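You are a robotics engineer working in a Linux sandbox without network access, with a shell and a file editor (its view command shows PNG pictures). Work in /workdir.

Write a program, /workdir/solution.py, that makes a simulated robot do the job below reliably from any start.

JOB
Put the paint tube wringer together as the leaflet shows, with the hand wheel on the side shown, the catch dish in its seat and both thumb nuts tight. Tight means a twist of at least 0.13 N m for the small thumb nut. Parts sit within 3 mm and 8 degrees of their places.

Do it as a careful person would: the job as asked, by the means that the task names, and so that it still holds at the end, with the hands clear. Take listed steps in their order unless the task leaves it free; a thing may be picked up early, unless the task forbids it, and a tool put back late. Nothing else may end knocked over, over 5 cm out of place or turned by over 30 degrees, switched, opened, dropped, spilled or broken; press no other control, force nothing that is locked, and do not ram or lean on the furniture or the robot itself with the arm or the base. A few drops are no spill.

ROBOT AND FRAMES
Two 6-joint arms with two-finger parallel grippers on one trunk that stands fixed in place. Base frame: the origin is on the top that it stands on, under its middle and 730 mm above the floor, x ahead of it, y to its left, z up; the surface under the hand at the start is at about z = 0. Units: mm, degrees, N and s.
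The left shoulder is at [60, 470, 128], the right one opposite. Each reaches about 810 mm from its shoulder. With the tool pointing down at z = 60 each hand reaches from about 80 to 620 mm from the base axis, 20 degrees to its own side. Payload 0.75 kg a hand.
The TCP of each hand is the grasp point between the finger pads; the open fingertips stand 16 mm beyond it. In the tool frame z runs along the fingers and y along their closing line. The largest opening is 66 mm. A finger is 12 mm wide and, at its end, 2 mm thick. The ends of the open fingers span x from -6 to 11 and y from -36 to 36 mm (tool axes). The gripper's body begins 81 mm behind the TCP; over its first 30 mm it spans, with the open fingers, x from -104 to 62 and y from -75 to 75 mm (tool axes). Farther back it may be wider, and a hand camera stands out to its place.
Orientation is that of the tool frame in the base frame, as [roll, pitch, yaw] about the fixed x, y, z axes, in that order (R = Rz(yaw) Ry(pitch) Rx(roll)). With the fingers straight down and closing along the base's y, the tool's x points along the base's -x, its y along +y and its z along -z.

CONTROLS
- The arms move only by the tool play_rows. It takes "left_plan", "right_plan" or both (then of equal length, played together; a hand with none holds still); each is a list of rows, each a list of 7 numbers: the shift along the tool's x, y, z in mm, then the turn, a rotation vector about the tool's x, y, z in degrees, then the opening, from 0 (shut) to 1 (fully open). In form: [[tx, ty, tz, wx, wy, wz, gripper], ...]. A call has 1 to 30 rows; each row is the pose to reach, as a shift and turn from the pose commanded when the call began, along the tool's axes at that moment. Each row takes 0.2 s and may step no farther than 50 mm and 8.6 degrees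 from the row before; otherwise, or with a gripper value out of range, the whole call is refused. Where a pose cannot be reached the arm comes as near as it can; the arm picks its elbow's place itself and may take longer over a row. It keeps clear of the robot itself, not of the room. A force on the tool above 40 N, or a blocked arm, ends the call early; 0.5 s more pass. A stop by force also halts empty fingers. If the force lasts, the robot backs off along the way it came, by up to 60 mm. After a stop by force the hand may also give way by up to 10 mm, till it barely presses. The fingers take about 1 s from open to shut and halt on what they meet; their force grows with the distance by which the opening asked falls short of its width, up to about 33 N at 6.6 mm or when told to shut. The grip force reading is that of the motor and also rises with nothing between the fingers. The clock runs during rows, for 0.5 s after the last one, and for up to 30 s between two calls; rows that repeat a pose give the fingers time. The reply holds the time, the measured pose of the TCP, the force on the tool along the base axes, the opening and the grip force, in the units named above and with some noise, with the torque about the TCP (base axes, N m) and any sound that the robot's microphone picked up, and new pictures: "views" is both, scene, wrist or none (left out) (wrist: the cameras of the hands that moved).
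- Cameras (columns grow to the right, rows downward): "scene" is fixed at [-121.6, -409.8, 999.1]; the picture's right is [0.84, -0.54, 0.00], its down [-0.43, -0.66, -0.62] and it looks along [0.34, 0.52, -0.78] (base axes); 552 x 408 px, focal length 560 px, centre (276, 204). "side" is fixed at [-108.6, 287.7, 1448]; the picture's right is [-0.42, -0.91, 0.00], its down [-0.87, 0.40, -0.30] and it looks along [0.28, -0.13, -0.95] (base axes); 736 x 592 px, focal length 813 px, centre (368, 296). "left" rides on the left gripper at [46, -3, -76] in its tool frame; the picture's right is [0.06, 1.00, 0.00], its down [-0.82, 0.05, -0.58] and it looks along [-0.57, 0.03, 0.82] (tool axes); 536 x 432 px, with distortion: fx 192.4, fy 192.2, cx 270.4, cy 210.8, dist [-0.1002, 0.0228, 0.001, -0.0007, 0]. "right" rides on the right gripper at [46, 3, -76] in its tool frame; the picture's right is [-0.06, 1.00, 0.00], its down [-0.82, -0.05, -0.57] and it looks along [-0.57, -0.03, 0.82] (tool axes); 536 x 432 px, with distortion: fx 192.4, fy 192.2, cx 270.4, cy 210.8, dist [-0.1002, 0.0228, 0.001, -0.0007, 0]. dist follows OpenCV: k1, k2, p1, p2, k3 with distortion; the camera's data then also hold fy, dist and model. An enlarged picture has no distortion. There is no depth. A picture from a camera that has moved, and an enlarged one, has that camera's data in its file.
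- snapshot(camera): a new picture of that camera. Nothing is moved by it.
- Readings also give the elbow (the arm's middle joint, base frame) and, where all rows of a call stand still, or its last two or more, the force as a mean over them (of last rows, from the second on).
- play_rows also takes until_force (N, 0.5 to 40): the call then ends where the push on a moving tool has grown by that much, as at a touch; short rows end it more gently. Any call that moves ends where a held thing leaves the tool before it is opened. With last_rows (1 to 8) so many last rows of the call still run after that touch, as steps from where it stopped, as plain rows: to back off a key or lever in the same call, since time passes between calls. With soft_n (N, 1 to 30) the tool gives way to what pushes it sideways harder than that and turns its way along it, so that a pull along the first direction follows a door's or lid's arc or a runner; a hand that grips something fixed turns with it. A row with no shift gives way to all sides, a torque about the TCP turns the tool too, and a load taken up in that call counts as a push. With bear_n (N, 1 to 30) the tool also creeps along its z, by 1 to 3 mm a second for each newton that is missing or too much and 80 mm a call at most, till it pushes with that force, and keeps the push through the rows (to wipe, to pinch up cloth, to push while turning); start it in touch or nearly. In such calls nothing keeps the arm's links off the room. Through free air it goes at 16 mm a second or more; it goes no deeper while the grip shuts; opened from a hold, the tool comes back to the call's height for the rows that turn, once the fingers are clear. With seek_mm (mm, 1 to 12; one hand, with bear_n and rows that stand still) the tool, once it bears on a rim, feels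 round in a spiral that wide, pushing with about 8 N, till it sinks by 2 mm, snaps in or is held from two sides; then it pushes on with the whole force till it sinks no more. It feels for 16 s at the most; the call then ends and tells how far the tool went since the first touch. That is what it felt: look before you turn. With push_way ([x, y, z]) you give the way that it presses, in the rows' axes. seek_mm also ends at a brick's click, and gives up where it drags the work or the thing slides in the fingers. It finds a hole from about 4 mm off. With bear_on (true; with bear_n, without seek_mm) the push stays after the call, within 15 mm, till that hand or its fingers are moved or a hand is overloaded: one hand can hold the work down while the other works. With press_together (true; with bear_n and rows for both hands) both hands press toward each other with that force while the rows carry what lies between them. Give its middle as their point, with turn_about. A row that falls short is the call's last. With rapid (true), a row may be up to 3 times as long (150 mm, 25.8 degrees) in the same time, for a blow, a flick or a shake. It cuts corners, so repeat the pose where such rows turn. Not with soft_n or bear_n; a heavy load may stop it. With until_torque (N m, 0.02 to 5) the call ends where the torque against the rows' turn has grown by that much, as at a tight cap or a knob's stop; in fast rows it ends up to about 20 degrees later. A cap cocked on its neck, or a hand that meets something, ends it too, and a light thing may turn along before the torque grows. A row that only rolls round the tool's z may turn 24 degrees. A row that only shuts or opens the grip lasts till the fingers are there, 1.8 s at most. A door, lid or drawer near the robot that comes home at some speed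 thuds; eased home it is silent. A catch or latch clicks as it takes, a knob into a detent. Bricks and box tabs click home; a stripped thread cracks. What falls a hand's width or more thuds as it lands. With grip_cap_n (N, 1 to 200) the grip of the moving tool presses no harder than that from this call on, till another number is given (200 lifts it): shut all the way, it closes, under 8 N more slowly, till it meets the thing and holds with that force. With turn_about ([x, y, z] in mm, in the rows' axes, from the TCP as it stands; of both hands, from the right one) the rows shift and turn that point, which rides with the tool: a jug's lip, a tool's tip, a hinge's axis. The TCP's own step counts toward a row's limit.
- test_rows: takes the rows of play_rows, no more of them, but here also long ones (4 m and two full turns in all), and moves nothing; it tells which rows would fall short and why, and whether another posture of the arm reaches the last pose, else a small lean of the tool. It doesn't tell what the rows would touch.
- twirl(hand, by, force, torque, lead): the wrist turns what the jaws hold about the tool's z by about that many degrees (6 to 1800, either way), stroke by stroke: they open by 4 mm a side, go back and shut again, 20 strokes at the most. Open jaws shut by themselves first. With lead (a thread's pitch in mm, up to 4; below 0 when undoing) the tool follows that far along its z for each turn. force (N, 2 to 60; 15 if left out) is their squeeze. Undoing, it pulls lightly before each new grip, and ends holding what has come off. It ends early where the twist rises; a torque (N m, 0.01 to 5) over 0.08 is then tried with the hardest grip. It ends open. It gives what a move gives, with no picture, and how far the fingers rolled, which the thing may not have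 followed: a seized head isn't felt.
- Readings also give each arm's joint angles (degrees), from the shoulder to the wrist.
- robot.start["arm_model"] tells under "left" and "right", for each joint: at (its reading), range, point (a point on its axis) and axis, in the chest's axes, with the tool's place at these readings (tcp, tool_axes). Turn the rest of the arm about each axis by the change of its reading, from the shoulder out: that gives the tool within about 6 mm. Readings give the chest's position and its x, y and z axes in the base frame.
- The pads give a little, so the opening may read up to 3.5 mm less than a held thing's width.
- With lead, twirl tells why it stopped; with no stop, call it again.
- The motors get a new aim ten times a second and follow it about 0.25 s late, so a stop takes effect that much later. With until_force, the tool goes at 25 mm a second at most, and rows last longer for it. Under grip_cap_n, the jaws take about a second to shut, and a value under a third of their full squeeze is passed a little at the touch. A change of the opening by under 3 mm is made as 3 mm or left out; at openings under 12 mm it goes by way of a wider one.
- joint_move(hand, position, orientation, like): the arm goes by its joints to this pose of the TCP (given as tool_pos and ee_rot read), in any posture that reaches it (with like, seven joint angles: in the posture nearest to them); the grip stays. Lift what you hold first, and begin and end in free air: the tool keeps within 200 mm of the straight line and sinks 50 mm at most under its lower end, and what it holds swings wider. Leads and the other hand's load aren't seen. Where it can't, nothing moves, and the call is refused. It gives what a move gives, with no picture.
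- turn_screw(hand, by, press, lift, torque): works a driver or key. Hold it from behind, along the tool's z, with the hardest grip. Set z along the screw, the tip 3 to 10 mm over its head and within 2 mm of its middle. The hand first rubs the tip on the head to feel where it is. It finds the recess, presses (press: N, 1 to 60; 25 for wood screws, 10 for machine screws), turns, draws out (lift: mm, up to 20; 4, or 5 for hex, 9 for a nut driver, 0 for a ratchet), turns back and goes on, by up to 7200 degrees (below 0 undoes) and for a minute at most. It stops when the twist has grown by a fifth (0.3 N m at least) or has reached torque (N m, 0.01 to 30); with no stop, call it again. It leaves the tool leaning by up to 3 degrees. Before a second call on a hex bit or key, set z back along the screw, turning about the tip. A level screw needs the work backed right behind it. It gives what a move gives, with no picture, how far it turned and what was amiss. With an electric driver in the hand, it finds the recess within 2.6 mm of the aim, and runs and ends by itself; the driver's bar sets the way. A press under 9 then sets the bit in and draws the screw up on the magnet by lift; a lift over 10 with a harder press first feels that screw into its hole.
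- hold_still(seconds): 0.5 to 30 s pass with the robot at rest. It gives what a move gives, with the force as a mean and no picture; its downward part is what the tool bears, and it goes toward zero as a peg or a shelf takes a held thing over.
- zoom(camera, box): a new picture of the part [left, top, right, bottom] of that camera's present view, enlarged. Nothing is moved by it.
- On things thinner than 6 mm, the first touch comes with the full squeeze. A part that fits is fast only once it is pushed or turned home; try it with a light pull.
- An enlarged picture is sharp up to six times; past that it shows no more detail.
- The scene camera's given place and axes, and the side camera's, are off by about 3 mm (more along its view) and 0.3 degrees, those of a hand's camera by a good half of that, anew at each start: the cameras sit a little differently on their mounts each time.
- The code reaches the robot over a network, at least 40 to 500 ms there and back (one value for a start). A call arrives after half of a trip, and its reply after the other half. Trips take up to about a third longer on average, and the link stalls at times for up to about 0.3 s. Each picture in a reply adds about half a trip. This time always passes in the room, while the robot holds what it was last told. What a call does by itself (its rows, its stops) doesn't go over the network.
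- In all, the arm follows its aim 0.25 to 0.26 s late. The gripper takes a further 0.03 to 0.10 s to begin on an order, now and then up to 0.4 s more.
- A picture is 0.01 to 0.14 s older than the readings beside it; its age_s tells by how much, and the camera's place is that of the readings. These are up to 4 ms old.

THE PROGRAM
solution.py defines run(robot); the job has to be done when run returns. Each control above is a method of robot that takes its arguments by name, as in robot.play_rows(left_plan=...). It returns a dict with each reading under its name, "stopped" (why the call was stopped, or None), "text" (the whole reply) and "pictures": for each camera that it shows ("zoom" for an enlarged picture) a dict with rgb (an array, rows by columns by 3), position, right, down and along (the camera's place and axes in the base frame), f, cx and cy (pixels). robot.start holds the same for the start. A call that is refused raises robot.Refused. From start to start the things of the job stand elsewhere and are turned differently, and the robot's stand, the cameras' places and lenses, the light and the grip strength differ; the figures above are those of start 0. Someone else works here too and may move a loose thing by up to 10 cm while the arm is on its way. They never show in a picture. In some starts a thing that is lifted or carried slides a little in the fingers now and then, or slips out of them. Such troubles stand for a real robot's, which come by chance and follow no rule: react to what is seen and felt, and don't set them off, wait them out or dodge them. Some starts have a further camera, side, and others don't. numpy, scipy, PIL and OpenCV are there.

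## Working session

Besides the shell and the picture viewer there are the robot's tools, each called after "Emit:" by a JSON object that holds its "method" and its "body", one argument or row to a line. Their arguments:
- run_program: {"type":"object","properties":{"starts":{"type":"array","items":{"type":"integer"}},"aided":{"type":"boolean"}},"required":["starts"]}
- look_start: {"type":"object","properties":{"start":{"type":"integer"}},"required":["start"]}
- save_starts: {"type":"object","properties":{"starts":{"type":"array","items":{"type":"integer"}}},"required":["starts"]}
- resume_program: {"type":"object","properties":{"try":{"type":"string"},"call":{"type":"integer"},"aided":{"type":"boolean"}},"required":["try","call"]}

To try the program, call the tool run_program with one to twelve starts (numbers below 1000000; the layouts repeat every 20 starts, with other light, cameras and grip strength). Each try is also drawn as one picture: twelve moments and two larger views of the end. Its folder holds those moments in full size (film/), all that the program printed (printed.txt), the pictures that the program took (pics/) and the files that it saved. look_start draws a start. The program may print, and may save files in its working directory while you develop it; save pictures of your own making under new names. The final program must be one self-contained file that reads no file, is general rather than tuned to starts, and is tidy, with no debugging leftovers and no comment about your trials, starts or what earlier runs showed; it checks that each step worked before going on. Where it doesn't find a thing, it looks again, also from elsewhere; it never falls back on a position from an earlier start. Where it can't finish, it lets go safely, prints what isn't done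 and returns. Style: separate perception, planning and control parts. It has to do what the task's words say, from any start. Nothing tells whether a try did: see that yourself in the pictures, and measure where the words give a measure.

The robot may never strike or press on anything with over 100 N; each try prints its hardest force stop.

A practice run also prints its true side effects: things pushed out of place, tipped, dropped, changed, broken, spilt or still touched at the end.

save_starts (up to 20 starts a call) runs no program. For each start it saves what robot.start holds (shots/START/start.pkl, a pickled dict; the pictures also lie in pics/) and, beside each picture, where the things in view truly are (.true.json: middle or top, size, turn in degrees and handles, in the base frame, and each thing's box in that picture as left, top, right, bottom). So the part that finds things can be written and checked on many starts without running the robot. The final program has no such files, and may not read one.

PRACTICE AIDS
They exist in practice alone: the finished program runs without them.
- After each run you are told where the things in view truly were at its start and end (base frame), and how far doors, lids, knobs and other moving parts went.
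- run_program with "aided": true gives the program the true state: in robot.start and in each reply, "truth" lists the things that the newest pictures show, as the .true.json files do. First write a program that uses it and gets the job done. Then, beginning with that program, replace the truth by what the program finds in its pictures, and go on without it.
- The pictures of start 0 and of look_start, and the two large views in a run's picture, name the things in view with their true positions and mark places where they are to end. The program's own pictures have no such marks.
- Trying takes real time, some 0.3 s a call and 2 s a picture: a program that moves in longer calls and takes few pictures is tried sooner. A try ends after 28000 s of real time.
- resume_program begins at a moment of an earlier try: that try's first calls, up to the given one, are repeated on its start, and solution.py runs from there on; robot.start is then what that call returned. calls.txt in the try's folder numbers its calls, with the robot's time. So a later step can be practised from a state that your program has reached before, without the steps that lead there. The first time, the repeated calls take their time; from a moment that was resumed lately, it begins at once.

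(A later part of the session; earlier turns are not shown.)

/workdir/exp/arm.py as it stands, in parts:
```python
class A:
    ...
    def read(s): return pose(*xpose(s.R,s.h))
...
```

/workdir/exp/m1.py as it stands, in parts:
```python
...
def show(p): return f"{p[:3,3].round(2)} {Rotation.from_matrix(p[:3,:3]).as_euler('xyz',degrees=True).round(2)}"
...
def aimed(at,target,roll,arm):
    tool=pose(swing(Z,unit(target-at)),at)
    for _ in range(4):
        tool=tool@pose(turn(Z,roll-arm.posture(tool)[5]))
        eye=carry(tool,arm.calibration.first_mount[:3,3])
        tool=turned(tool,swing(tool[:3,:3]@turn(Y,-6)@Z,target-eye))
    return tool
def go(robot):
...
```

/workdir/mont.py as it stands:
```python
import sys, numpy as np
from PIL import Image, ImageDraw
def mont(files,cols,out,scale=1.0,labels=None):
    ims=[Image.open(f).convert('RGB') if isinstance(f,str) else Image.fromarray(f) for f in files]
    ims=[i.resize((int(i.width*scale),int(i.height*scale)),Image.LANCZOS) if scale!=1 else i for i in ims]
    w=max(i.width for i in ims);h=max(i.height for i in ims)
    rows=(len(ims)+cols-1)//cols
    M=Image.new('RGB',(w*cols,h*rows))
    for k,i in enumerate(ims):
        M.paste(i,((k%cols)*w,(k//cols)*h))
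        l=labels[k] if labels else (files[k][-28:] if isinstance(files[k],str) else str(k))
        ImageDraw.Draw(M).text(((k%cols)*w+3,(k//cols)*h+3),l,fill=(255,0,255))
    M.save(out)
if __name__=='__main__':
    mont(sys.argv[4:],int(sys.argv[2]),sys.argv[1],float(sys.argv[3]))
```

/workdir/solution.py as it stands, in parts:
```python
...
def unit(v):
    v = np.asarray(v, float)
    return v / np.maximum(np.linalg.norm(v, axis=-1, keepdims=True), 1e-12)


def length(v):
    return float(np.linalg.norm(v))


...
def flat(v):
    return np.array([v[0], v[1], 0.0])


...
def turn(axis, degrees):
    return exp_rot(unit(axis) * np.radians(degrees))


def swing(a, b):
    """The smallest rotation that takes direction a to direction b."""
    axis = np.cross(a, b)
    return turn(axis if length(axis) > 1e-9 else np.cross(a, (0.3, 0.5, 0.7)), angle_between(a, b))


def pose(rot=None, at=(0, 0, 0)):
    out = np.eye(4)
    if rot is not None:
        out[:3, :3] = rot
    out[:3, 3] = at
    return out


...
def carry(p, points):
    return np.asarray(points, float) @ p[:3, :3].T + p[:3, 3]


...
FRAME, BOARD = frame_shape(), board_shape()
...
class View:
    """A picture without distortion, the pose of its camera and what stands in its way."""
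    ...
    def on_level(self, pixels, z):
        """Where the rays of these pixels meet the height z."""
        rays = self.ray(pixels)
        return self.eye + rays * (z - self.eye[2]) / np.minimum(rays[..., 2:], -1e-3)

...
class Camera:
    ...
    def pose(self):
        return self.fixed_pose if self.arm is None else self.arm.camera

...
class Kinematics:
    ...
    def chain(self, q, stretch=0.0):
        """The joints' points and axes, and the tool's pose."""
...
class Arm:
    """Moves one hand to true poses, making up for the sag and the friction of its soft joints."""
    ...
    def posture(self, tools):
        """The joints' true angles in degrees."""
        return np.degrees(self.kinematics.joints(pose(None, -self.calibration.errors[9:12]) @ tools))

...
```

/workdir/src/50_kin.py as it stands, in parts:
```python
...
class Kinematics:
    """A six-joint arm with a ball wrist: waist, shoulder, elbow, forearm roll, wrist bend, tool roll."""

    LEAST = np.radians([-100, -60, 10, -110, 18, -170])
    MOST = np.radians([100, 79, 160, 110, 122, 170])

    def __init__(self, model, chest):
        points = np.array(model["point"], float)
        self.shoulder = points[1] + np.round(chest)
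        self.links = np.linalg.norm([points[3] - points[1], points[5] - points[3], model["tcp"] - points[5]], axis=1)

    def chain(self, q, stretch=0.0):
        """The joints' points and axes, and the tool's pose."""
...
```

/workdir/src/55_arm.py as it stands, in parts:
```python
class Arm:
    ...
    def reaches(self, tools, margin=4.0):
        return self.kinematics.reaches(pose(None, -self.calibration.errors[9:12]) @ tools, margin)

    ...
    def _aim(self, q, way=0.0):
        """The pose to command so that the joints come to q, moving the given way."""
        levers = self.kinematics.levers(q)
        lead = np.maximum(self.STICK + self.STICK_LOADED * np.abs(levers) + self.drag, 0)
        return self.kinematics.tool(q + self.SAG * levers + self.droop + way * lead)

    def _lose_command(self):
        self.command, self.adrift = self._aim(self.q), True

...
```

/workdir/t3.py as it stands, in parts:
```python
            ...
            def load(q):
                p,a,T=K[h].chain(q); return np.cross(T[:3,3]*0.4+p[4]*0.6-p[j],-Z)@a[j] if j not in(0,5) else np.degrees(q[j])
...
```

```bash
cd /workdir && ls runs/010_start9/film && cat runs/010_start9/calls.txt
python3 -c "
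from dev import *
exec(open('exp/m1.py').read().split('def go(')[0].split('def aimed')[1].join(['def aimed','']))
class R: start=pickle.load(open('shots/9/start.pkl','rb'))
arm=Arm(R,'left'); F=pose(None,(360,5,12))
mid=carry(F,FRAME.middle); d=unit(flat(arm.kinematics.shoulder-mid)); far=max(0,length(flat(arm.kinematics.shoulder-mid))-540); s=1
for dist,ang,z,roll in ((120,0,210,0),(260,-45,230,70),(300,0,220,-20),(150,30,170,-90),(60,0,150,-150),(50,0,150,120)):
    tool=aimed(flat(mid)+far*d+dist*turn(Z,s*ang)@d+z*Z,mid,roll,arm)
    print(show(tool),arm.posture(tool).round(),arm.kinematics.chain(np.radians(arm.posture(tool)))[0][[2,4]].round().tolist())
"
```

```text
00_0s.png
01_0s.png
02_8s.png
03_8s.png
04_8s.png
05_8s.png
06_17s.png
07_17s.png
08_17s.png
09_17s.png
10_17s.png
11_17s.png
1 2.0 s joint_move
2 4.0 s joint_move
3 4.2 s zoom
4 8.4 s play_rows
5 8.6 s zoom
6 12.7 s play_rows
7 12.9 s zoom
8 17.1 s play_rows
[273.08 108.39 210.  ] [177.82  43.02 118.18] [-60.  -1. 106.   2.  32.  -0.] [[57.0, 475.0, 434.0], [202.0, 225.0, 356.0]]
[399.06 256.73 230.  ] [-138.27   42.53  129.55] [ -8.  17.  88. -56.  86.  70.] [[151.0, 458.0, 420.0], [437.0, 419.0, 340.0]]
[181.7  263.47 220.  ] [-154.42   58.09  150.53] [-61. -50. 142.   4.  27. -20.] [[-54.0, 676.0, 323.0], [91.0, 414.0, 315.0]]
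[203.44  78.84 170.  ] [156.12  54.84 121.1 ] [-91.   9. 112.  73.  51. -90.] [[60.0, 422.0, 430.0], [57.0, 165.0, 275.0]]
[303.54  56.69 150.  ] [-161.32  -11.79  -98.56] [ -63.   23.   81.   10.   56. -151.] [[114.0, 363.0, 410.0], [246.0, 104.0, 335.0]]
[308.62  48.08 150.  ] [151.78   7.85  14.4 ] [-53.  23.  83. -22.  52. 121.] [[133.0, 374.0, 409.0], [308.0, 146.0, 324.0]]
```

View /workdir/runs/010_start9/film.png

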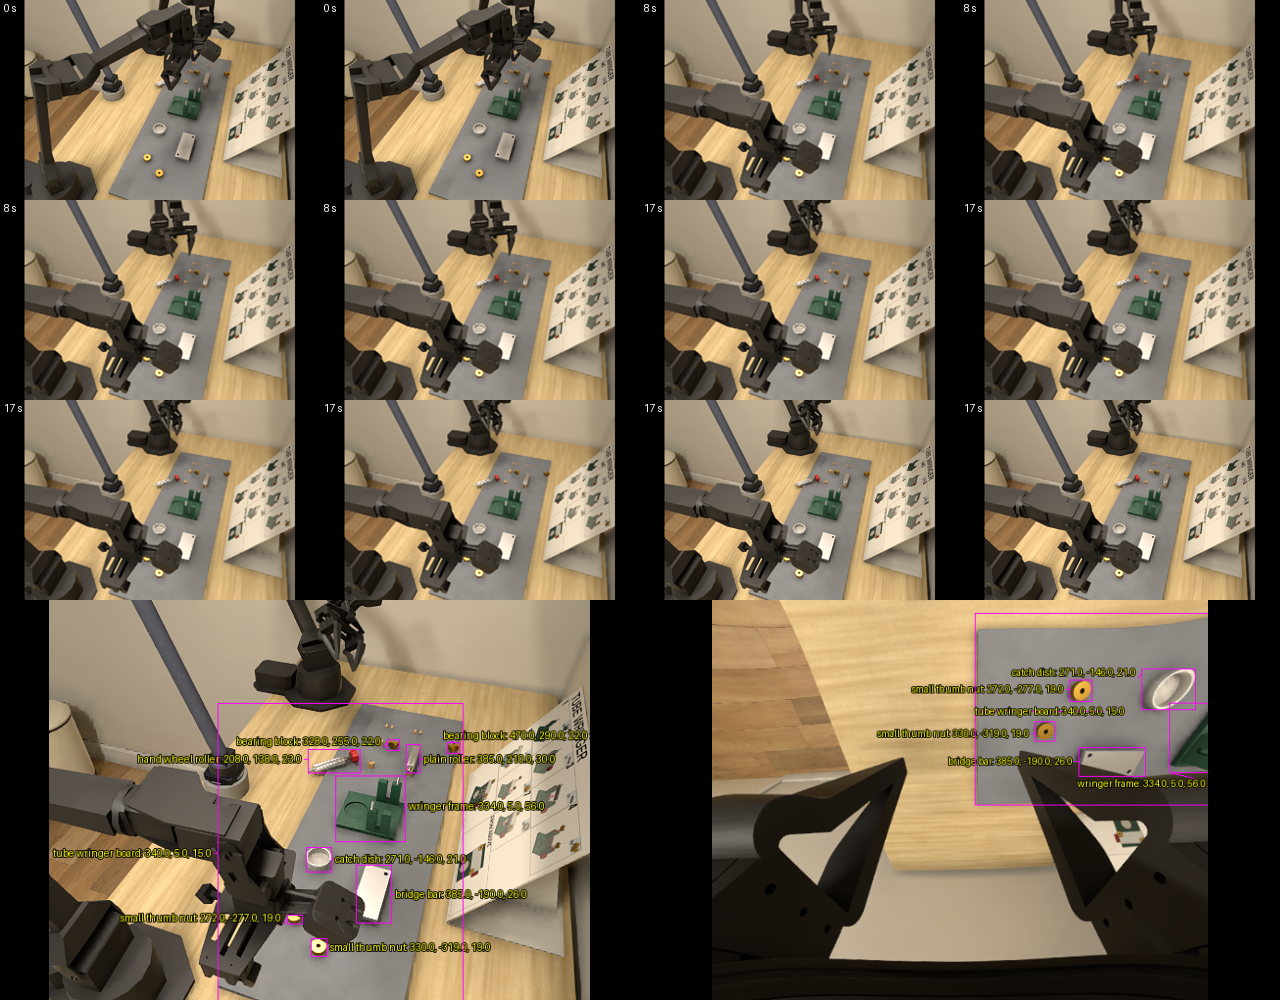

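```bash
cd /workdir && python3 - <<'EOF'
p='exp/m1.py'; s=open(p).read()
s=s.replace("""    tool=pose(swing(Z,unit(target-at)),at)
""","""    tool=pose(swing(Z,unit(target-at)),at+200*unit(target-at))
""").replace("target-eye))\n","target-eye),at)\n")
s=s.replace("((120,0,210,0),(260,-45,230,70),(300,0,220,-20),(150,30,170,-90),(60,0,150,-150),(50,0,150,120))","((140,0,410,0),(230,-45,380,70),(200,10,370,-20),(130,35,360,-90),(80,-30,350,-150),(70,0,345,120))")
open(p,'w').write(s)
p='src/50_kin.py'; s=open(p).read()
s=s.replace("LEAST = np.radians([-100, -60, 10, -110, 18, -170])","LEAST = np.radians([-95, -27, 10, -110, 18, -170])     # the elbow stays off the walls behind the arms").replace("[100, 79,","[95, 79,")
open(p,'w').write(s)
p='src/55_arm.py'; s=open(p).read()
s=s.replace("self.command, self.adrift = self._aim(self.q), True","self.command, self.adrift = self.reading, True")
open(p,'w').write(s)
EOF
cat src/*.py exp/m1.py > solution.py; python3 -c "
from dev import *
exec(open('exp/m1.py').read().split('def go(')[0].split('def aimed')[1].join(['def aimed','']))
class R: start=pickle.load(open('shots/9/start.pkl','rb'))
v=View(R.start['pictures']['scene']); print('wall foot',v.on_level(np.array([[330,68],[400,80],[500,95],[535,380]]),0).round())
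for yF,h in ((-45,'left'),(155,'left'),(155,'right')):
  arm=Arm(R,h); F=pose(None,(360,yF,12))
  mid=carry(F,FRAME.middle); d=unit(flat(arm.kinematics.shoulder-mid)); far=max(0,length(flat(arm.kinematics.shoulder-mid))-540); s=np.sign(d[1])
  for dist,ang,z,roll in ((140,0,410,0),(230,-45,380,70),(200,10,370,-20),(130,35,360,-90),(80,-30,350,-150),(70,0,345,120)):
    tool=aimed(flat(mid)+far*d+dist*turn(Z,s*ang)@d+z*Z,mid,roll,arm)
    print(tool[:3,3].round(),arm.posture(tool).round(),arm.kinematics.chain(np.radians(arm.posture(tool)))[0][[2,4]].round().tolist(),arm.reaches(tool))
"
```

```text
wall foot [[ 170.  696.    0.]
 [ 392.  690.    0.]
 [ 682.  695.    0.]
 [ 730. -213.    0.]]
[296.  30. 236.] [-62.  19.  72.   0.  59.   0.] [[107.0, 381.0, 417.0], [248.0, 117.0, 410.0]] True
[359.  84. 229.] [-39.  22.  75. -39.  66.  70.] [[148.0, 399.0, 412.0], [381.0, 213.0, 380.0]] True
[267.  47. 217.] [-68.  10.  92.  14.  40. -20.] [[79.0, 423.0, 430.0], [191.0, 151.0, 370.0]] True
[287.   0. 189.] [-72.  28.  70.  23.  60. -90.] [[105.0, 335.0, 399.0], [198.0, 52.0, 360.0]] True
[325.  12. 160.] [ -57.   35.   61.   -8.   68. -150.] [[154.0, 324.0, 380.0], [316.0, 73.0, 350.0]] True
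[300. -12. 158.] [-62.  34.  63.  -5.  63. 119.] [[141.0, 318.0, 381.0], [281.0, 55.0, 345.0]] True
[297. 199. 228.] [-49.  -4.  98.   0.  61.   0.] [[46.0, 486.0, 433.0], [242.0, 261.0, 410.0]] True
[345. 263. 222.] [-16.   1.  99. -38.  73.  70.] [[67.0, 468.0, 434.0], [350.0, 384.0, 380.0]] True
[269. 208. 207.] [-58. -13. 114.  15.  46. -20.] [[22.0, 530.0, 426.0], [179.0, 281.0, 370.0]] True
[296. 173. 181.] [-62.   5.  99.  24.  62. -89.] [[73.0, 444.0, 433.0], [208.0, 186.0, 360.0]] True
[323. 196. 154.] [ -42.   11.   94.   -8.   67. -150.] [[105.0, 429.0, 428.0], [319.0, 233.0, 350.0]] True
[305. 166. 150.] [-49.  11.  95.  -5.  62. 119.] [[99.0, 425.0, 428.0], [288.0, 208.0, 345.0]] True
[273.  13. 257.] [66. 19. 72. -0. 49. -0.] [[100.0, -378.0, 417.0], [221.0, -104.0, 410.0]] True
[351. -47. 241.] [43. 22. 75. 41. 58. 70.] [[142.0, -393.0, 412.0], [360.0, -189.0, 380.0]] True
[238. -11. 237.] [ 72.  10.  92. -16.  32. -20.] [[76.0, -421.0, 430.0], [166.0, -142.0, 370.0]] True
[242.  59. 206.] [ 76.  28.  70. -20.  47. -90.] [[94.0, -332.0, 399.0], [166.0, -43.0, 360.0]] True
[302.  58. 186.] [  61.   35.   61.   14.   52. -150.] [[143.0, -317.0, 380.0], [286.0, -55.0, 350.0]] True
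[303.  60. 180.] [ 66.  34.  63.  -4.  49. 120.] [[129.0, -312.0, 381.0], [249.0, -39.0, 345.0]] True
```

Emit:
{"method": "run_program", "body": {
  "starts": [9],
  "aided": true
}}

```text
start 9: the program crashed; ended at 162 s after 73 calls; force stops 0; side effects: none; picture: runs/011_start9/film.png
truly, at the start (base frame, mm): hand wheel roller middle [208.0, 138.0, 23.0], turned 39.0 degrees; plain roller middle [385.0, 210.0, 30.0], turned -90.0 degrees; bearing block middle [470.0, 290.0, 22.0], turned -136.0 degrees; bearing block middle [328.0, 255.0, 22.0], turned -17.0 degrees; bridge bar middle [385.0, -190.0, 26.0], turned -90.0 degrees; catch dish middle [271.0, -146.0, 21.0], turned 38.0 degrees; small thumb nut middle [330.0, -319.0, 19.0], turned -105.0 degrees; small thumb nut middle [272.0, -277.0, 19.0], turned 165.0 degrees; wringer frame middle [334.0, 5.0, 56.0], turned -90.0 degrees; tube wringer board middle [340.0, 5.0, 15.0], turned -90.0 degrees; tube wringer leaflet middle [618.0, 16.0, 133.0], turned -90.0 degrees
truly, at the end (base frame, mm): hand wheel roller middle [360.0, -4.0, 36.0], turned -90.0 degrees; plain roller middle [385.0, 210.0, 30.0], turned -90.0 degrees; bearing block middle [470.0, 290.0, 22.0], turned -136.0 degrees; bearing block middle [328.0, 255.0, 22.0], turned -16.0 degrees; bridge bar middle [385.0, -190.0, 26.0], turned -90.0 degrees; catch dish middle [271.0, -146.0, 21.0], turned 38.0 degrees; small thumb nut middle [330.0, -319.0, 19.0], turned -105.0 degrees; small thumb nut middle [272.0, -277.0, 19.0], turned 165.0 degrees; wringer frame middle [334.0, 5.0, 56.0], turned -90.0 degrees; tube wringer board middle [340.0, 5.0, 15.0], turned -90.0 degrees; tube wringer leaflet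 middle [618.0, 16.0, 133.0], turned -90.0 degrees
32.  ] [180.   0.  39.] -> [360.    4.5  43. ] [180.   0. -90.] 0.3 t 84.4
 seen [ 0.02 -0.16 -2.14] [ 3.9  -4.81  0.27] 0.86
 at grasp [ 0.27  0.6  -0.62] [ 0.15 -0.14 -0.03]
 shut 18.8 30.4 [ 0.18  0.   -0.83] [-0.07 -0.19 -0.05]
 in hand [-0.15  0.22  0.99] [ 0.   -0.33 -0.05] 0.71 18.8
 in hand [-0.06 -0.28 -0.12] [-0.01 -2.15  0.32] 0.8 18.8
 frame [ 0.1  -0.38  0.22] [-0.03  0.03  0.01] 0.82 213
 hover [-0.24 -0.17 51.84] [-0.09  0.12 -0.  ] took 8.4
  aim 42 [ 0.09  0.06 42.13] [ 0.01 -0.08  0.03] [2.5, -2.9, 2.1]
  aim -3 [ 0.06 -0.29 -0.28] [-0.08  0.01  0.28] [0.8, -0.6, 5.1]
 in hand [-0.04  0.09 -0.08] [ 0.01  0.05 -0.14] 0.62 18.8
 done [-0.2   0.26 -0.18] [-0.25 -0.    0.11] 0.87
== plain roller left final True 6 [385.  207.5  39. ] [180.   0.  90.] -> [358.44   2.5   63.36] [170.   0.  90.] 0.5 t 140.7
 seen [-1.02  0.06 -1.74] [-0.13  0.86  0.04] 0.87
 at grasp [-0.29 -0.32 -1.11] [-0.06 -0.14  0.04]
 shut 18.6 29.6 [ 0.    0.29 -1.41] [ 0.14 -0.24 -0.06]
   ! play_rows 162.0 stopped in row 6 (left hand): the held thing left the tool; the commanded pose is now the measured one
Traceback (most recent call last):
  File "solution.py", line 1174, in run
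    try: go(Rec(robot))
         ~~^^^^^^^^^^^^
  File "solution.py", line 1241, in go
    arm.glide(shifted(tool,22*Z),7)
    ~~~~~~~~~^^^^^^^^^^^^^^^^^^^^^^
  File "solution.py", line 924, in glide
    self.follow([nudged(start, move * (i + 1) / count) for i in range(count)], pace, free)
    ~~~~~~~~~~~^^^^^^^^^^^^^^^^^^^^^^^^^^^^^^^^^^^^^^^^^^^^^^^^^^^^^^^^^^^^^^^^^^^^^^^^^^^
  File "solution.py", line 917, in follow
    self._drive(list(np.column_stack([np.interp(marks, done, angles) for angles in joints.T])), free)
    ~~~~~~~~~~~^^^^^^^^^^^^^^^^^^^^^^^^^^^^^^^^^^^^^^^^^^^^^^^^^^^^^^^^^^^^^^^^^^^^^^^^^^^^^^^^^^^^^^
  File "solution.py", line 892, in _drive
    self._play(aims + ([aims[-1]] * 2 + [self._aim(joint_path[-1])] if free else []))
    ~~~~~~~~~~^^^^^^^^^^^^^^^^^^^^^^^^^^^^^^^^^^^^^^^^^^^^^^^^^^^^^^^^^^^^^^^^^^^^^^^
  File "solution.py", line 884, in _play
    raise Setback(f"the {self.side} arm stopped: {reply['stopped']}")
<run_path>.Setback: the left arm stopped: stopped in row 6 (left hand): the held thing left the tool; the commanded pose is now the measured one
```

```bash
cd /workdir && head -19 runs/011_start9/printed.txt; python3 mont.py v/a.png 4 0.9 $(ls runs/011_start9/d*.jpg | tail -8); tail -22 runs/011_start9/calls.txt | tr '\n' ';'
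```

```text
['hand wheel roller', 'plain roller', 'bearing block', 'bearing block', 'bridge bar', 'catch dish', 'small thumb nut', 'small thumb nut', 'wringer frame', 'tube wringer board', 'tube wringer leaflet'] ['hand wheel roller', 'plain roller', 'bearing block', 'bearing block', 'bridge bar', 'catch dish', 'small thumb nut', 'small thumb nut']
left fingers [ 0.62 -2.09  0.12] [-0.  0.  0.] 0.9870616944655418
left miss [ 1.74 -0.58 -1.73] [ 0.07 -0.04  0.1 ] frame [-1.53 -2.62  4.1 ] [-0.58  0.24  0.5 ] 0.88 3.0
left miss [-1.38 -1.02  1.66] [ 0.06 -0.   -0.11] frame [ 1.86  3.42 -3.97] [ 0.82 -0.2   0.46] 0.84 2.2
left miss [-0.65  1.78 -3.17] [0.49 0.1  0.36] frame [ 0.67 -1.58  0.68] [-0.14 -0.01 -0.11] 0.85 2.6
left miss [ 0.16 -1.71  1.11] [-0.47  0.08 -0.45] frame [ 0.61 -0.94  1.08] [-0.11 -0.13 -0.02] 0.88 2.6
left miss [0.01 0.78 1.11] [-0.09  0.07 -0.1 ] frame [0.12 0.15 0.23] [ 0.06 -0.17 -0.  ] 0.88 2.8
left miss [-1.08 -0.68 -1.58] [0.04 0.51 0.1 ] frame [ 0.82 -0.26  0.27] [0.04 0.06 0.03] 0.87 5.3
[ 0.2  0.  -0.  -0.2  0.3  0.5  0.1  0.  -0.   0.1 -0.3 -0.4  0.   0.   0.1 -0.9 -0.2  0.1 -1.1 -1.   0. ]
right fingers [-0.94 -0.79  3.58] [-0. -0.  0.] 0.995618631586031
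right miss [ 0.32  0.84 -0.  ] [0.05 0.01 0.03] frame [0.37 3.87 6.13] [ 1.13  0.25 -1.24] 0.84 2.5
right miss [-0.55 -0.76 -0.83] [-0.05 -0.09  0.09] frame [ 0.28 -2.37 -2.74] [-0.49 -0.13 -0.35] 0.85 2.8
right miss [-0.24 -0.91 -3.79] [-0.54  0.42 -0.2 ] frame [ 0.25  0.24 -0.06] [0.06 0.09 0.06] 0.82 3.0
right miss [-0.04  1.15  2.64] [ 0.28 -0.26  0.01] frame [-0.13  1.06  0.47] [0.11 0.33 0.11] 0.84 2.4
right miss [0.66 0.56 0.95] [0.36 0.07 0.13] frame [-0.15  0.85 -0.46] [ 0.34  0.31 -0.09] 0.82 2.0
right miss [-0.23  0.44 -2.73] [-0.13 -0.02 -0.34] frame [-0.39  0.51  0.03] [0.17 0.03 0.14] 0.84 4.9
[-0.1  0.1 -0.1  0.   0.3 -0.7  0.2  0.1 -0.  -0.2  0.2 -0.5 -0.3 -0.   0.2 -0.8  0.6  0.2 -0.2  0.6 -0.1]
== hand wheel roller left final True 7 [201.39 132.65  32.  ] [180.   0.  39.] -> [360.    4.5  43. ] [180.   0. -90.] 0.3 t 84.4
 seen [ 0.02 -0.16 -2.14] [ 3.9  -4.81  0.27] 0.86
52 122.8 s play_rows;53 124.3 s play_rows;54 125.4 s play_rows;55 126.6 s play_rows;56 128.9 s play_rows;57 132.7 s play_rows;58 132.9 s zoom;59 134.0 s play_rows;60 135.2 s play_rows;61 139.2 s play_rows;62 140.7 s play_rows;63 141.0 s zoom;64 142.6 s play_rows;65 148.1 s play_rows;66 150.3 s play_rows;67 150.5 s zoom;68 152.0 s play_rows;69 154.6 s play_rows;70 157.1 s play_rows;71 158.2 s play_rows;72 159.8 s play_rows;73 162.0 s play_rows;
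```

View /workdir/v/a.png

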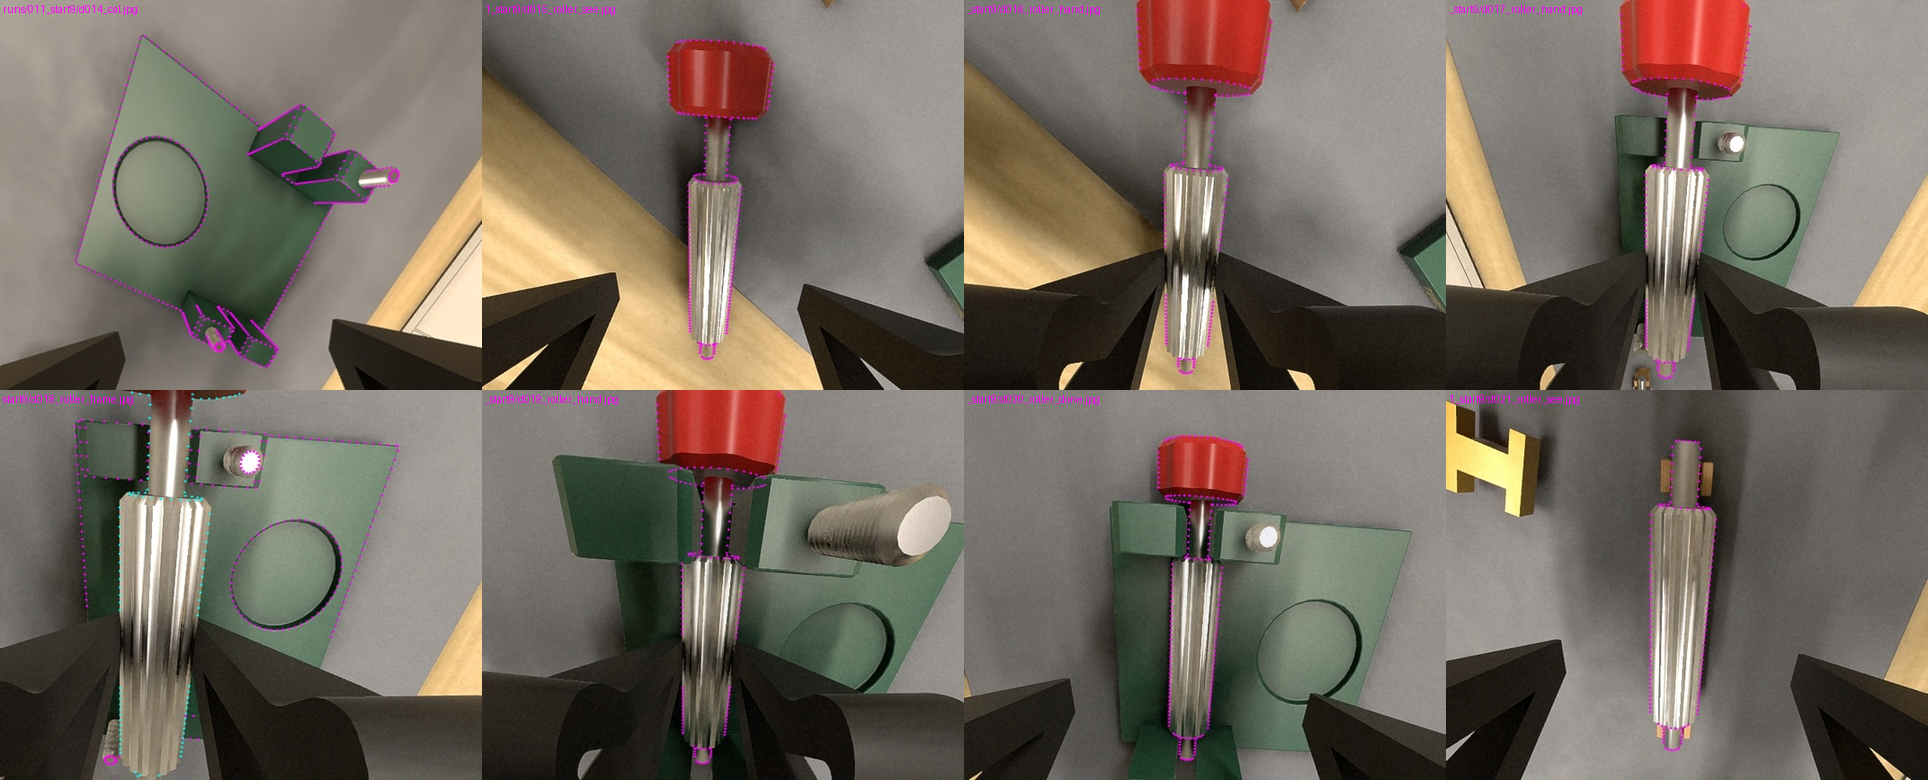

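Emit:
{"method": "run_program", "body": {
  "starts": [3,6],
  "aided": true
}}

```text
start 3: the program ran to its end; ended at 502 s after 274 calls; force stops 0; side effects: none; picture: runs/012_start3/film.png
truly, at the start (base frame, mm): hand wheel roller middle [249.0, 304.0, 25.0], turned -151.0 degrees; plain roller middle [385.0, 260.0, 30.0], turned -90.0 degrees; bearing block middle [423.0, 395.0, 22.0], turned -92.0 degrees; bearing block middle [209.0, 119.0, 22.0], turned -11.0 degrees; bridge bar middle [385.0, -140.0, 26.0], turned -90.0 degrees; catch dish middle [220.0, -180.0, 21.0], turned -165.0 degrees; small thumb nut middle [216.0, -259.0, 19.0], turned 157.0 degrees; small thumb nut middle [306.0, -216.0, 19.0], turned -151.0 degrees; wringer frame middle [334.0, 55.0, 56.0], turned -90.0 degrees; tube wringer board middle [340.0, 55.0, 15.0], turned -90.0 degrees; tube wringer leaflet middle [598.0, 39.0, 133.0], turned -91.0 degrees
truly, at the end (base frame, mm): hand wheel roller middle [378.0, 98.0, 36.0], turned -67.0 degrees; plain roller middle [375.0, 105.0, 56.0], turned -67.0 degrees; bearing block middle [357.0, 146.0, 69.0], turned -67.0 degrees; bearing block middle [393.0, 63.0, 69.0], turned 113.0 degrees; bridge bar middle [329.0, 62.0, 28.0], turned -84.0 degrees; catch dish middle [286.0, 50.0, 31.0], turned 137.0 degrees; small thumb nut middle [470.0, 132.0, 19.0], turned 179.0 degrees; small thumb nut middle [353.0, 19.0, 40.0], turned 84.0 degrees; wringer frame middle [351.0, 95.0, 56.0], turned -67.0 degrees
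right final True 55 [ 219.64 -253.4    31.58] [-180.  -30. -123.] -> [370.88  95.7  105.58] [180. -30.  40.] 0.3 t 313.6
 seen [ 0.98  0.29 -0.47] [-0.05  0.07 -3.16] 0.85
 at grasp [ 0.29  0.14 -0.38] [-0.05 -0.16 -0.09]
 shut 24.6 33.2 [ 0.09 -0.26 -0.18] [-0.13 -0.11 -0.09]
 in hand [-0.28 -0.09  0.74] [-0.05 -0.95 -0.03] 0.88 24.6
 in hand [-0.06 -0.02  0.19] [0.1  0.28 0.06] 0.87 24.6
 frame [-0.29 -0.62  0.55] [-0.02  0.02  0.01] 0.04 79
 hover [-0.17  0.22 18.2 ] [ 0.29 -0.11  0.07] took 2.8
  aim 7 [1.64 1.86 7.65] [ 0.5  -0.33 -0.14] [0.7, 2.7, 4.2]
 in hand [-0.04  0.01 -0.01] [-0.04 -0.21 -0.03] 0.87 24.6
   ! twirl 371.8 fingers rolled: 300.0 | strokes: 2 | stopped: the grip shut on nothing
  twirl the grip shut on nothing [4.18 2.63 2.56] [-18.44 -15.04  38.9 ] 0.6 [[470.0, 132.0, 19.0], [306.0, -216.0, 19.0]]
 done [ 1.3  -4.05  0.11] [-0.95 -2.37 -0.  ] 0.23
== thumb nut right final True 6 [ 305.47 -216.61   30.98] [-180.     7.5 -131. ] -> [343.6    9.3  104.98] [ 180.     7.5 -120. ] 0.3 t 376.6
 seen [ 1.09  0.05 -1.05] [ 1.37 -1.66  0.02] 0.77
 at grasp [-0.51 -0.46 -0.42] [ 0.07 -0.17  0.27]
 shut 24.6 33.1 [-1.02 -0.86 -0.41] [-0.03  0.03  0.18]
 in hand [ 0.98 -0.19  1.52] [-0.18  2.17  0.03] 0.77 24.6
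 in hand [-0.05  0.04  0.06] [-0.14 -0.07  0.03] 0.77 24.3
 frame [2.55 3.59 1.78] [-0.06  0.11 -0.08] 0.13 233
 hover [-0.42 -0.03 17.67] [-0.01  0.12  0.12] took 10.6
  aim 7 [-0.85 -0.9   4.58] [-0.1   0.16  0.11] [1.9, 4.6, 3.8]
 in hand [ 0.01 -0.02 -0.1 ] [ 0.14 -0.19 -0.02] 0.79 24.3
   ! twirl 439.4 fingers rolled: 150.0 | strokes: 2 | stopped: the grip shut on nothing
  twirl the grip shut on nothing [-2.29  3.15 -0.23] [  10.73   18.85 -135.87] 0.0 [[470.0, 132.0, 19.0], [352.0, 19.0, 40.0]]
 done [-4.04 -5.75 -0.17] [ 5.   -0.31 -0.01] 0.06
== catch dish right final True 16 [ 219.6  -180.4    35.76] [-180.   15. -135.] -> [302.35  54.9   41.56] [-180.   15. -170.] 0.4 t 444.2
 seen [ 0.3  -0.46 -0.62] [ 0.31 -0.46 -0.57] 0.9
 at grasp [-0.66  0.28  0.35] [-0.17  0.12 -0.06]
 shut 46.4 33.1 [-0.57 -0.82  0.05] [-0.45  0.11  0.08]
 in hand [ 1.27 -0.24 -0.05] [ 0.39  0.49 -0.11] 0.86 46.4
 in hand [-0.09  0.02  0.09] [ 0.   -0.08 -0.  ] 0.89 46.4
 frame [-2.86 -0.16  0.61] [ 0.02 -0.   -0.23] 0.15 156
 hover [ 0.72  1.36 11.5 ] [ 0.17 -0.21 -0.02] took 14.2
  aim -3 [ 1.15  2.11 11.28] [ 0.58 -0.73 -0.03] [1.3, 5.6, 29.4]
 in hand [-0.1  -0.15 -0.28] [ 0.55 -0.12 -0.15] 0.83 46.4
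 done [-3.   -5.15 -5.13] [0.02 2.2  0.01] 0.15

start 6: the program crashed; ended at 388 s after 204 calls; force stops 0; side effects: none; picture: runs/012_start6/film.png
truly, at the start (base frame, mm): hand wheel roller middle [293.0, 172.0, 25.0], turned -38.0 degrees; plain roller middle [384.0, 260.0, 30.0], turned -90.0 degrees; bearing block middle [393.0, 355.0, 22.0], turned -103.0 degrees; bearing block middle [407.0, 457.0, 22.0], turned -13.0 degrees; bridge bar middle [385.0, -140.0, 26.0], turned -90.0 degrees; catch dish middle [452.0, -311.0, 21.0], turned 175.0 degrees; small thumb nut middle [211.0, -302.0, 19.0], turned -39.0 degrees; small thumb nut middle [449.0, -169.0, 19.0], turned -179.0 degrees; wringer frame middle [334.0, 55.0, 56.0], turned -90.0 degrees; tube wringer board middle [340.0, 55.0, 15.0], turned -90.0 degrees; tube wringer leaflet middle [613.0, 86.0, 133.0], turned -89.0 degrees
truly, at the end (base frame, mm): hand wheel roller middle [361.0, 45.0, 36.0], turned -90.0 degrees; plain roller middle [361.0, 56.0, 56.0], turned -90.0 degrees; bearing block middle [360.0, 100.0, 69.0], turned -90.0 degrees; bearing block middle [360.0, 10.0, 69.0], turned 90.0 degrees; bridge bar middle [360.0, 54.0, 84.0], turned -90.0 degrees; catch dish middle [452.0, -311.0, 21.0], turned 175.0 degrees; small thumb nut middle [367.0, 83.0, 95.0], turned 155.0 degrees; small thumb nut middle [449.0, -169.0, 19.0], turned -179.0 degrees; wringer frame middle [334.0, 55.0, 56.0], turned -90.0 degrees; tube wringer board middle [340.0, 55.0, 15.0], turned -90.0 degrees; tube wringer leaflet middle [613.0, 86.0, 133.0], turned -89.0 degrees
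] [-0.37 -1.11  0.06] 0.93
== bridge bar right final True 27 [ 385.   -141.52   36.2 ] [-180.    22.5  -90. ] -> [360.    53.48  92.2 ] [-180.    22.5  -90. ] 0.1 t 263.3
 seen [-1.3  -0.42 -2.7 ] [0.28 0.32 0.15] 0.98
 at grasp [-0.03  0.61 -0.94] [ 0.25 -0.    0.05]
 shut 47.2 32.8 [ 0.22 -0.7  -1.39] [-0.15 -0.1   0.01]
 in hand [-0.34 -0.02  1.17] [-0.14 -0.27 -0.08] 0.89 47.2
 in hand [ 0.02 -0.    0.02] [ 0.12 -0.26 -0.07] 0.9 47.2
 frame [ 0.02 -0.68 -0.78] [0.18 0.04 0.07] 0.89 125
 hover [ 0.22 -0.46 26.69] [-0.1  -0.04  0.04] took 6.4
  aim 16 [-0.49  0.48 17.08] [-0.1   0.15  0.18] [1.4, 1.6, 3.5]
  aim -3 [-0.52  0.85  0.09] [0.21 0.08 0.29] [4.0, 5.1, 5.9]
 in hand [-0. -0.  0.] [ 0.24  0.02 -0.06] 0.86 47.2
 done [-0.78 -0.04  0.03] [0.16 0.15 0.25] 0.96
== thumb nut right final True 54 [ 215.21 -296.81   31.58] [-180.  -30. -129.] -> [370.88  95.7  105.58] [180. -30.  40.] 0.3 t 312.6
 seen [-1.91  2.3  -0.42] [-0.13 -0.05  3.24] 0.84
 at grasp [ 0.04  0.01 -0.68] [ 0.2  -0.23  0.01]
 shut 24.8 32.7 [ 0.22  0.31 -0.98] [ 0.36 -0.35  0.02]
 in hand [-1.7  -0.04  1.89] [-0.02 -1.24 -0.01] 0.89 24.8
 in hand [-0.14  0.05 -0.2 ] [-0.1  -0.85 -0.06] 0.89 24.8
 frame [ 0.03 -2.01  0.59] [-0.07  0.06 -0.08] 0.89 82
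 hover [-0.34 -0.17 18.2 ] [-0.31  0.28  0.04] took 7.9
  aim 7 [-0.25  0.89  6.39] [ 0.15 -0.13  0.14] [9.5, 19.1, 0.4]
 in hand [0.16 0.1  0.32] [-0.24  0.68 -0.15] 0.89 24.8
   ! twirl 381.8 fingers rolled: 300.0 | strokes: 2 | stopped: the grip shut on nothing
  twirl the grip shut on nothing [-5.91 -1.04  7.3 ] [-12.05 -12.7   29.69] 0.0 [[367.0, 83.0, 95.0], [449.0, -169.0, 19.0]]
 done [-1.38 -2.17  0.63] [-0.68 -0.7   0.  ] 0.15
== thumb nut right final True 6 [ 448.39 -169.53   30.98] [-180.     7.5 -139. ] -> [343.6    9.3  104.98] [ 180.     7.5 -120. ] 0.3 t 386.8
Traceback (most recent call last):
  File "solution.py", line 1174, in run
    try: go(Rec(robot))
         ~~^^^^^^^^^^^^
  File "solution.py", line 1230, in go
    arm.follow(route(arm,shifted(m.tool,35*way_out(m.tool)),terrain()),35)
               ~~~~~^^^^^^^^^^^^^^^^^^^^^^^^^^^^^^^^^^^^^^^^^^^^^^^^^^
  File "solution.py", line 1148, in route
    raise Setback(f"the {arm.side} arm has no free way")
<run_path>.Setback: the right arm has no free way
```

```bash
cd /workdir
sed -n 18,82p runs/012_start3/printed.txt | cut -c1-170; sed -n 18,66p runs/012_start6/printed.txt | cut -c1-150
```

```text
== hand wheel roller left final True 4 [252.06 305.7   34.  ] [180.   0.  29.] -> [360.   49.5  43. ] [180.   0.  90.] 0.3 t 80.2
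 seen [ 0.25  0.14 -2.23] [-1.68  2.96  0.15] 0.79
 at grasp [-0.49  0.4   0.53] [-0.05  0.43  0.12]
 shut 18.9 33.3 [-0.04  0.91  0.5 ] [0.13 0.31 0.01]
 in hand [ 0.24  0.05 -0.92] [-0.   -0.08 -0.18] 0.72 18.9
 in hand [ 0.06  0.04 -0.18] [0.   0.12 0.07] 0.79 18.9
 frame [-0.04 -0.35  0.23] [ 0.15  0.08 -0.07] 0.8 205
 hover [ 0.8   0.26 52.49] [-0.   -0.22 -0.12] took 13.4
  aim 42 [-0.63 -0.83 42.77] [-0.21  0.16 -0.11] [1.6, -2.6, 2.2]
  aim -3 [ 0.39 -0.94  0.18] [-0.36 -0.01 -0.03] [4.5, -5.8, 9.4]
 in hand [-0.3  -0.09 -1.03] [-0.    1.84 -0.03] 0.59 18.9
 done [ 0.75 -0.86  0.34] [ 0.62  0.   -0.06] 0.84
== plain roller left final True 3 [385.  257.5  39. ] [180.   0.  90.] -> [360.   52.5  63.5] [180.   0.  90.] 0.5 t 137.3
 seen [-0.73 -0.34 -1.62] [ 0.07 -2.12 -0.05] 0.79
 at grasp [ 0.18 -0.01  1.18] [-0.14 -0.26  0.04]
 shut 18.6 32.8 [-0.24  0.47  1.16] [-0.05 -0.16  0.04]
 in hand [ 0.47  0.07 -1.63] [ 0.    0.   -0.12] 0.75 18.6
 in hand [ 0.07 -0.01 -0.18] [-0.    0.23  0.04] 0.83 18.6
 frame [ 0.26 -0.15  0.32] [ 0.18 -0.07 -0.01] 0.85 198
 hover [-0.21 -0.02 31.44] [0.15 0.12 0.03] took 0.0
  aim 21.5 [-0.06 -0.28 21.3 ] [-0.23 -0.2   0.05] [0.8, -1.3, 3.2]
  aim -3 [ 0.28 -0.82 -0.75] [-0.22 -0.14  0.04] [2.6, -5.8, 8.0]
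 in hand [-0.19 -0.11 -1.83] [-0.   -2.04  0.09] 0.78 18.6
 done [ 0.12 -0.93 -0.15] [ 1.1  -0.    0.11] 0.81
== bearing block left final True 2 [425.5  394.91  38.3 ] [-180.    0.  178.] -> [362.5 100.   84.5] [180.   0. 180.] 0.1 t 177.2
 seen [-0.93 -0.61 -0.74] [0.08 0.19 0.15] 0.93
 at grasp [ 0.09 -0.3   0.11] [ 0.09 -0.   -0.16]
 shut 20.2 33.1 [-0.31 -0.21  0.1 ] [ 0.1   0.09 -0.27]
 in hand [0.13 0.02 0.17] [-0.13  0.15  0.09] 0.92 20.2
 in hand [ 0.06  0.03 -0.08] [-0.1   0.02 -0.04] 0.94 20.2
 frame [-0.01  0.87 -0.21] [ 0.24  0.   -0.1 ] 0.84 350
 hover [ 0.36 -0.5  23.82] [-0.11  0.06 -0.04] took 7.3
  aim 13.5 [-0.48 -0.23 13.76] [-0.1   0.14 -0.04] [3.5, -1.7, 2.5]
  aim -3 [-0.66 -0.63 -0.16] [-0.38  0.01 -0.  ] [1.7, -3.3, 6.3]
 in hand [-0.1  -0.02  0.  ] [ 0.09 -0.26 -0.05] 0.85 20.2
 done [-0.8  -0.89 -0.  ] [-1.23 -0.34 -0.1 ] 0.94
== bearing block left final True 9 [208.81 118.04  38.53] [-180.     7.5   79. ] -> [360.98  10.    84.73] [180.    7.5 180. ] 0.1 t 223.2
 seen [ 0.18  0.29 -0.67] [0.14 0.09 0.16] 0.95
 at grasp [ 0.1   0.43 -0.48] [ 0.1  -0.09 -0.11]
 shut 20.2 33.1 [ 0.17 -0.87 -0.23] [-0.19 -0.04 -0.  ]
 in hand [-0.64  0.01  0.33] [-0.06 -0.27  0.08] 0.94 20.2
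 in hand [ 0.04 -0.01  0.1 ] [ 0.01  0.28 -0.01] 0.94 20.2
 frame [ 0.09 -0.89 -0.04] [-0.02  0.06 -0.05] 0.83 345
 hover [-0.48  0.34 23.91] [ 0.11  0.04 -0.1 ] took 8.5
  aim 13.5 [-0.22 -0.02 14.84] [ 0.    0.03 -0.21] [-1.5, 4.0, 1.5]
  aim -3 [-0.4  -0.44 -0.28] [-0.39 -0.17 -0.18] [-0.3, 2.0, 4.6]
 in hand [-0.1   0.02 -0.  ] [-0.06 -0.28 -0.07] 0.72 20.2
 done [-0.53 -0.2  -0.47] [-0.09  0.02  0.05] 0.96
== bridge bar right final True 27 [ 385.   -141.52   36.2 ] [-180.    22.5  -90. ] -> [360.    53.48  92.2 ] [-180.    22.5  -90. ] 0.1 t 272.2
 seen [ 0.84  0.13 -1.24] [ 0.21  0.19 -0.04] 0.96
 at grasp [ 0.63 -0.09  0.81] [-0.17 -0.06  0.16]
 shut 47.4 32.3 [1.42 0.41 0.9 ] [ 0.04 -0.32 -0.06]
 in hand [-1.   -0.15 -0.79] [ 0.13 -0.2  -0.09] 0.89 47.4
 in hand [ 0.23  0.02 -0.03] [ 0.38  0.43 -0.15] 0.87 47.4
 frame [ 0.22  0.06 -0.02] [-0.    0.01  0.  ] 0.01 157
 hover [-0.34 -0.17 25.6 ] [-0.05 -0.    0.03] took 1.4
  aim 16 [ 0.28  0.38 19.81] [ 0.17 -0.17  0.35] [1.9, 3.8, 5.8]
  aim -3 [ 1.69  2.94 19.54] [ 2.24 -1.21  0.21] [2.7, 3.5, 18.8]
 in hand [-0.01  0.   -0.  ] [-0.16  0.    0.03] 0.9 47.4
 done [ 3.53  0.67 -2.41] [ 1.75  0.81 -0.19] 0.14
== thumb nut right final True 55 [ 219.64 -253.4    31.58] [-180.  -30. -123.] -> [370.88  95.7  105.58] [180. -30.  40.] 0.3 t 313.6
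 seen [ 0.98  0.29 -0.47] [-0.05  0.07 -3.16] 0.85
 at grasp [ 0.29  0.14 -0.38] [-0.05 -0.16 -0.09]
 shut 24.6 33.2 [ 0.09 -0.26 -0.18] [-0.13 -0.11 -0.09]
 in hand [-0.28 -0.09  0.74] [-0.05 -0.95 -0.03] 0.88 24.6
== hand wheel roller left final True 1 [290.24 174.15  34.  ] [180.   0. 142.] -> [360.   49.5  43. ] [180.   0.  90.] 0.3 t 80.7
 seen [ 1.28  0.07 -3.09] [-3.51 -2.77 -0.2 ] 0.86
 at grasp [0.03 0.1  0.18] [ 0.02 -0.06 -0.02]
 shut 18.9 33.1 [ 0.21 -0.51  0.07] [-0.18 -0.15 -0.03]
 in hand [-0.77  0.05 -0.41] [0.   0.28 0.25] 0.77 18.9
 in hand [ 0.02 -0.07 -0.41] [-0.    0.37 -0.1 ] 0.85 18.9
 frame [0.15 0.33 0.03] [ 0.2  -0.12  0.03] 0.85 200
 hover [ 0.16 -0.45 52.34] [-0.3  -0.17  0.05] took 10.7
  aim 42 [ 0.1   0.63 41.4 ] [0.31 0.22 0.12] [-2.2, 2.2, 0.9]
  aim -3 [ 0.7  -0.33 -0.02] [0.07 0.06 0.14] [0.6, -0.4, 6.7]
 in hand [0.06 0.14 0.19] [ 0.   -0.55 -0.22] 0.63 18.9
 done [ 0.67 -0.84 -0.19] [-0.22  0.   -0.04] 0.88
== plain roller left final True 3 [384.  257.5  39. ] [180.   0.  90.] -> [360.   52.5  63.5] [180.   0.  90.] 0.5 t 131.7
 seen [ 1.51 -0.34 -1.41] [0.   0.09 0.08] 0.87
 at grasp [-0.4   0.5   0.03] [-0.01 -0.16 -0.05]
 shut 18.7 32.8 [-0.4   0.5   0.03] [-0.01 -0.16 -0.05]
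 in hand [ 0.56  0.15 -0.13] [ 0.   -0.18 -0.13] 0.75 18.7
 in hand [ 0.04 -0.07 -0.18] [-0.    0.12  0.09] 0.81 18.7
 frame [ 0.24  0.17 -0.02] [ 0.16 -0.16 -0.02] 0.83 204
 hover [-0.1   0.35 31.03] [0.05 0.05 0.01] took 0.0
  aim 21.5 [-0.04 -0.47 22.22] [ 0.05  0.15 -0.03] [0.2, -0.4, 2.7]
  aim -3 [ 0.24 -0.59 -0.49] [-0.28 -0.12 -0.04] [3.1, -3.7, 5.9]
 in hand [-0.14 -0.07 -2.28] [ 0.   -2.52 -0.04] 0.79 18.7
 done [ 0.12 -0.55 -0.41] [ 0.25 -0.    0.07] 0.88
== bearing block left final True 2 [395.44 354.44  38.3 ] [180.   0. 167.] -> [362.5 100.   84.5] [180.   0. 180.] 0.1 t 168.5
 seen [ 0.7  -0.47 -0.94] [-0.19  0.23  0.1 ] 0.93
 at grasp [ 0.27  0.33 -0.4 ] [-0.07  0.01 -0.18]
 shut 20.2 32.5 [ 0.57  0.21 -0.5 ] [-0.12 -0.18 -0.08]
 in hand [-0.8   0.08  0.52] [-0.28 -0.11  0.04] 0.97 20.2
 in hand [-0.01 -0.    0.07] [-0.06  0.   -0.02] 0.94 20.2
 frame [-0.2   0.4   0.08] [ 0.16 -0.06 -0.04] 0.87 321
 hover [ 0.17 -0.45 23.57] [-0.2  -0.05 -0.3 ] took 4.7
  aim 13.5 [-0.19  0.19 12.88] [-0.01  0.04  0.15] [0.5, -0.3, 3.1]
  aim -3 [ 0.6  -0.07 -0.82] [-0.23 -0.24  0.18] [3.1, -4.1, 8.0]
 in hand [-0.08 -0.07  0.01] [ 0.28 -0.23 -0.02] 0.86 20.2
 done [ 0.27 -0.54 -0.54] [-0.5 -2.5  0.1] 0.96
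== bearing block left final True 9 [407.56 459.44  38.3 ] [-180.    0. -103.] -> [357.5  10.   84.5] [180.   0.   0.] 0.1 t 209.3
 seen [ 1.43 -0.97 -0.73] [-0.28 -0.05 -0.31] 0.93
 at grasp [ 0.02 -0.07 -0.19] [ 0.06 -0.13  0.03]
 shut 20.2 33.3 [ 0.04  0.44 -0.07] [ 0.28 -0.09  0.03]
 in hand [-0.49 -0.    0.46] [-0.   -0.17 -0.07] 0.95 20.2
 in hand [-0.02  0.    0.05] [-0.01  0.04  0.01] 0.95 20.2
 frame [ 0.53 -0.18 -0.04] [-0.01 -0.25  0.02] 0.86 267
 hover [ 0.21 -0.22 24.26] [-0.19 -0.09  0.06] took 12.5
  aim 13.5 [ 0.46 -0.05 12.58] [ 0.  -0.2 -0. ] [2.9, -4.8, 3.3]
  aim -3 [-0.24  0.2  -0.74] [0.11 0.   0.04] [-3.2, 3.6, 3.4]
 in hand [-0.01  0.55 -0.15] [-1.55 -0.24 -0.66] 0.71 20.2
 done [ 0.45 -0.41 -0.43] [-0.37 -1.11  0.06] 0.93
== bridge bar right final True 27 [ 385.   -141.52   36.2 ] [-180.    22.5  -90. ] -> [360.    53.48  92.2 ] [-180.    22.5  -90. ] 0.1 t 263.3
```

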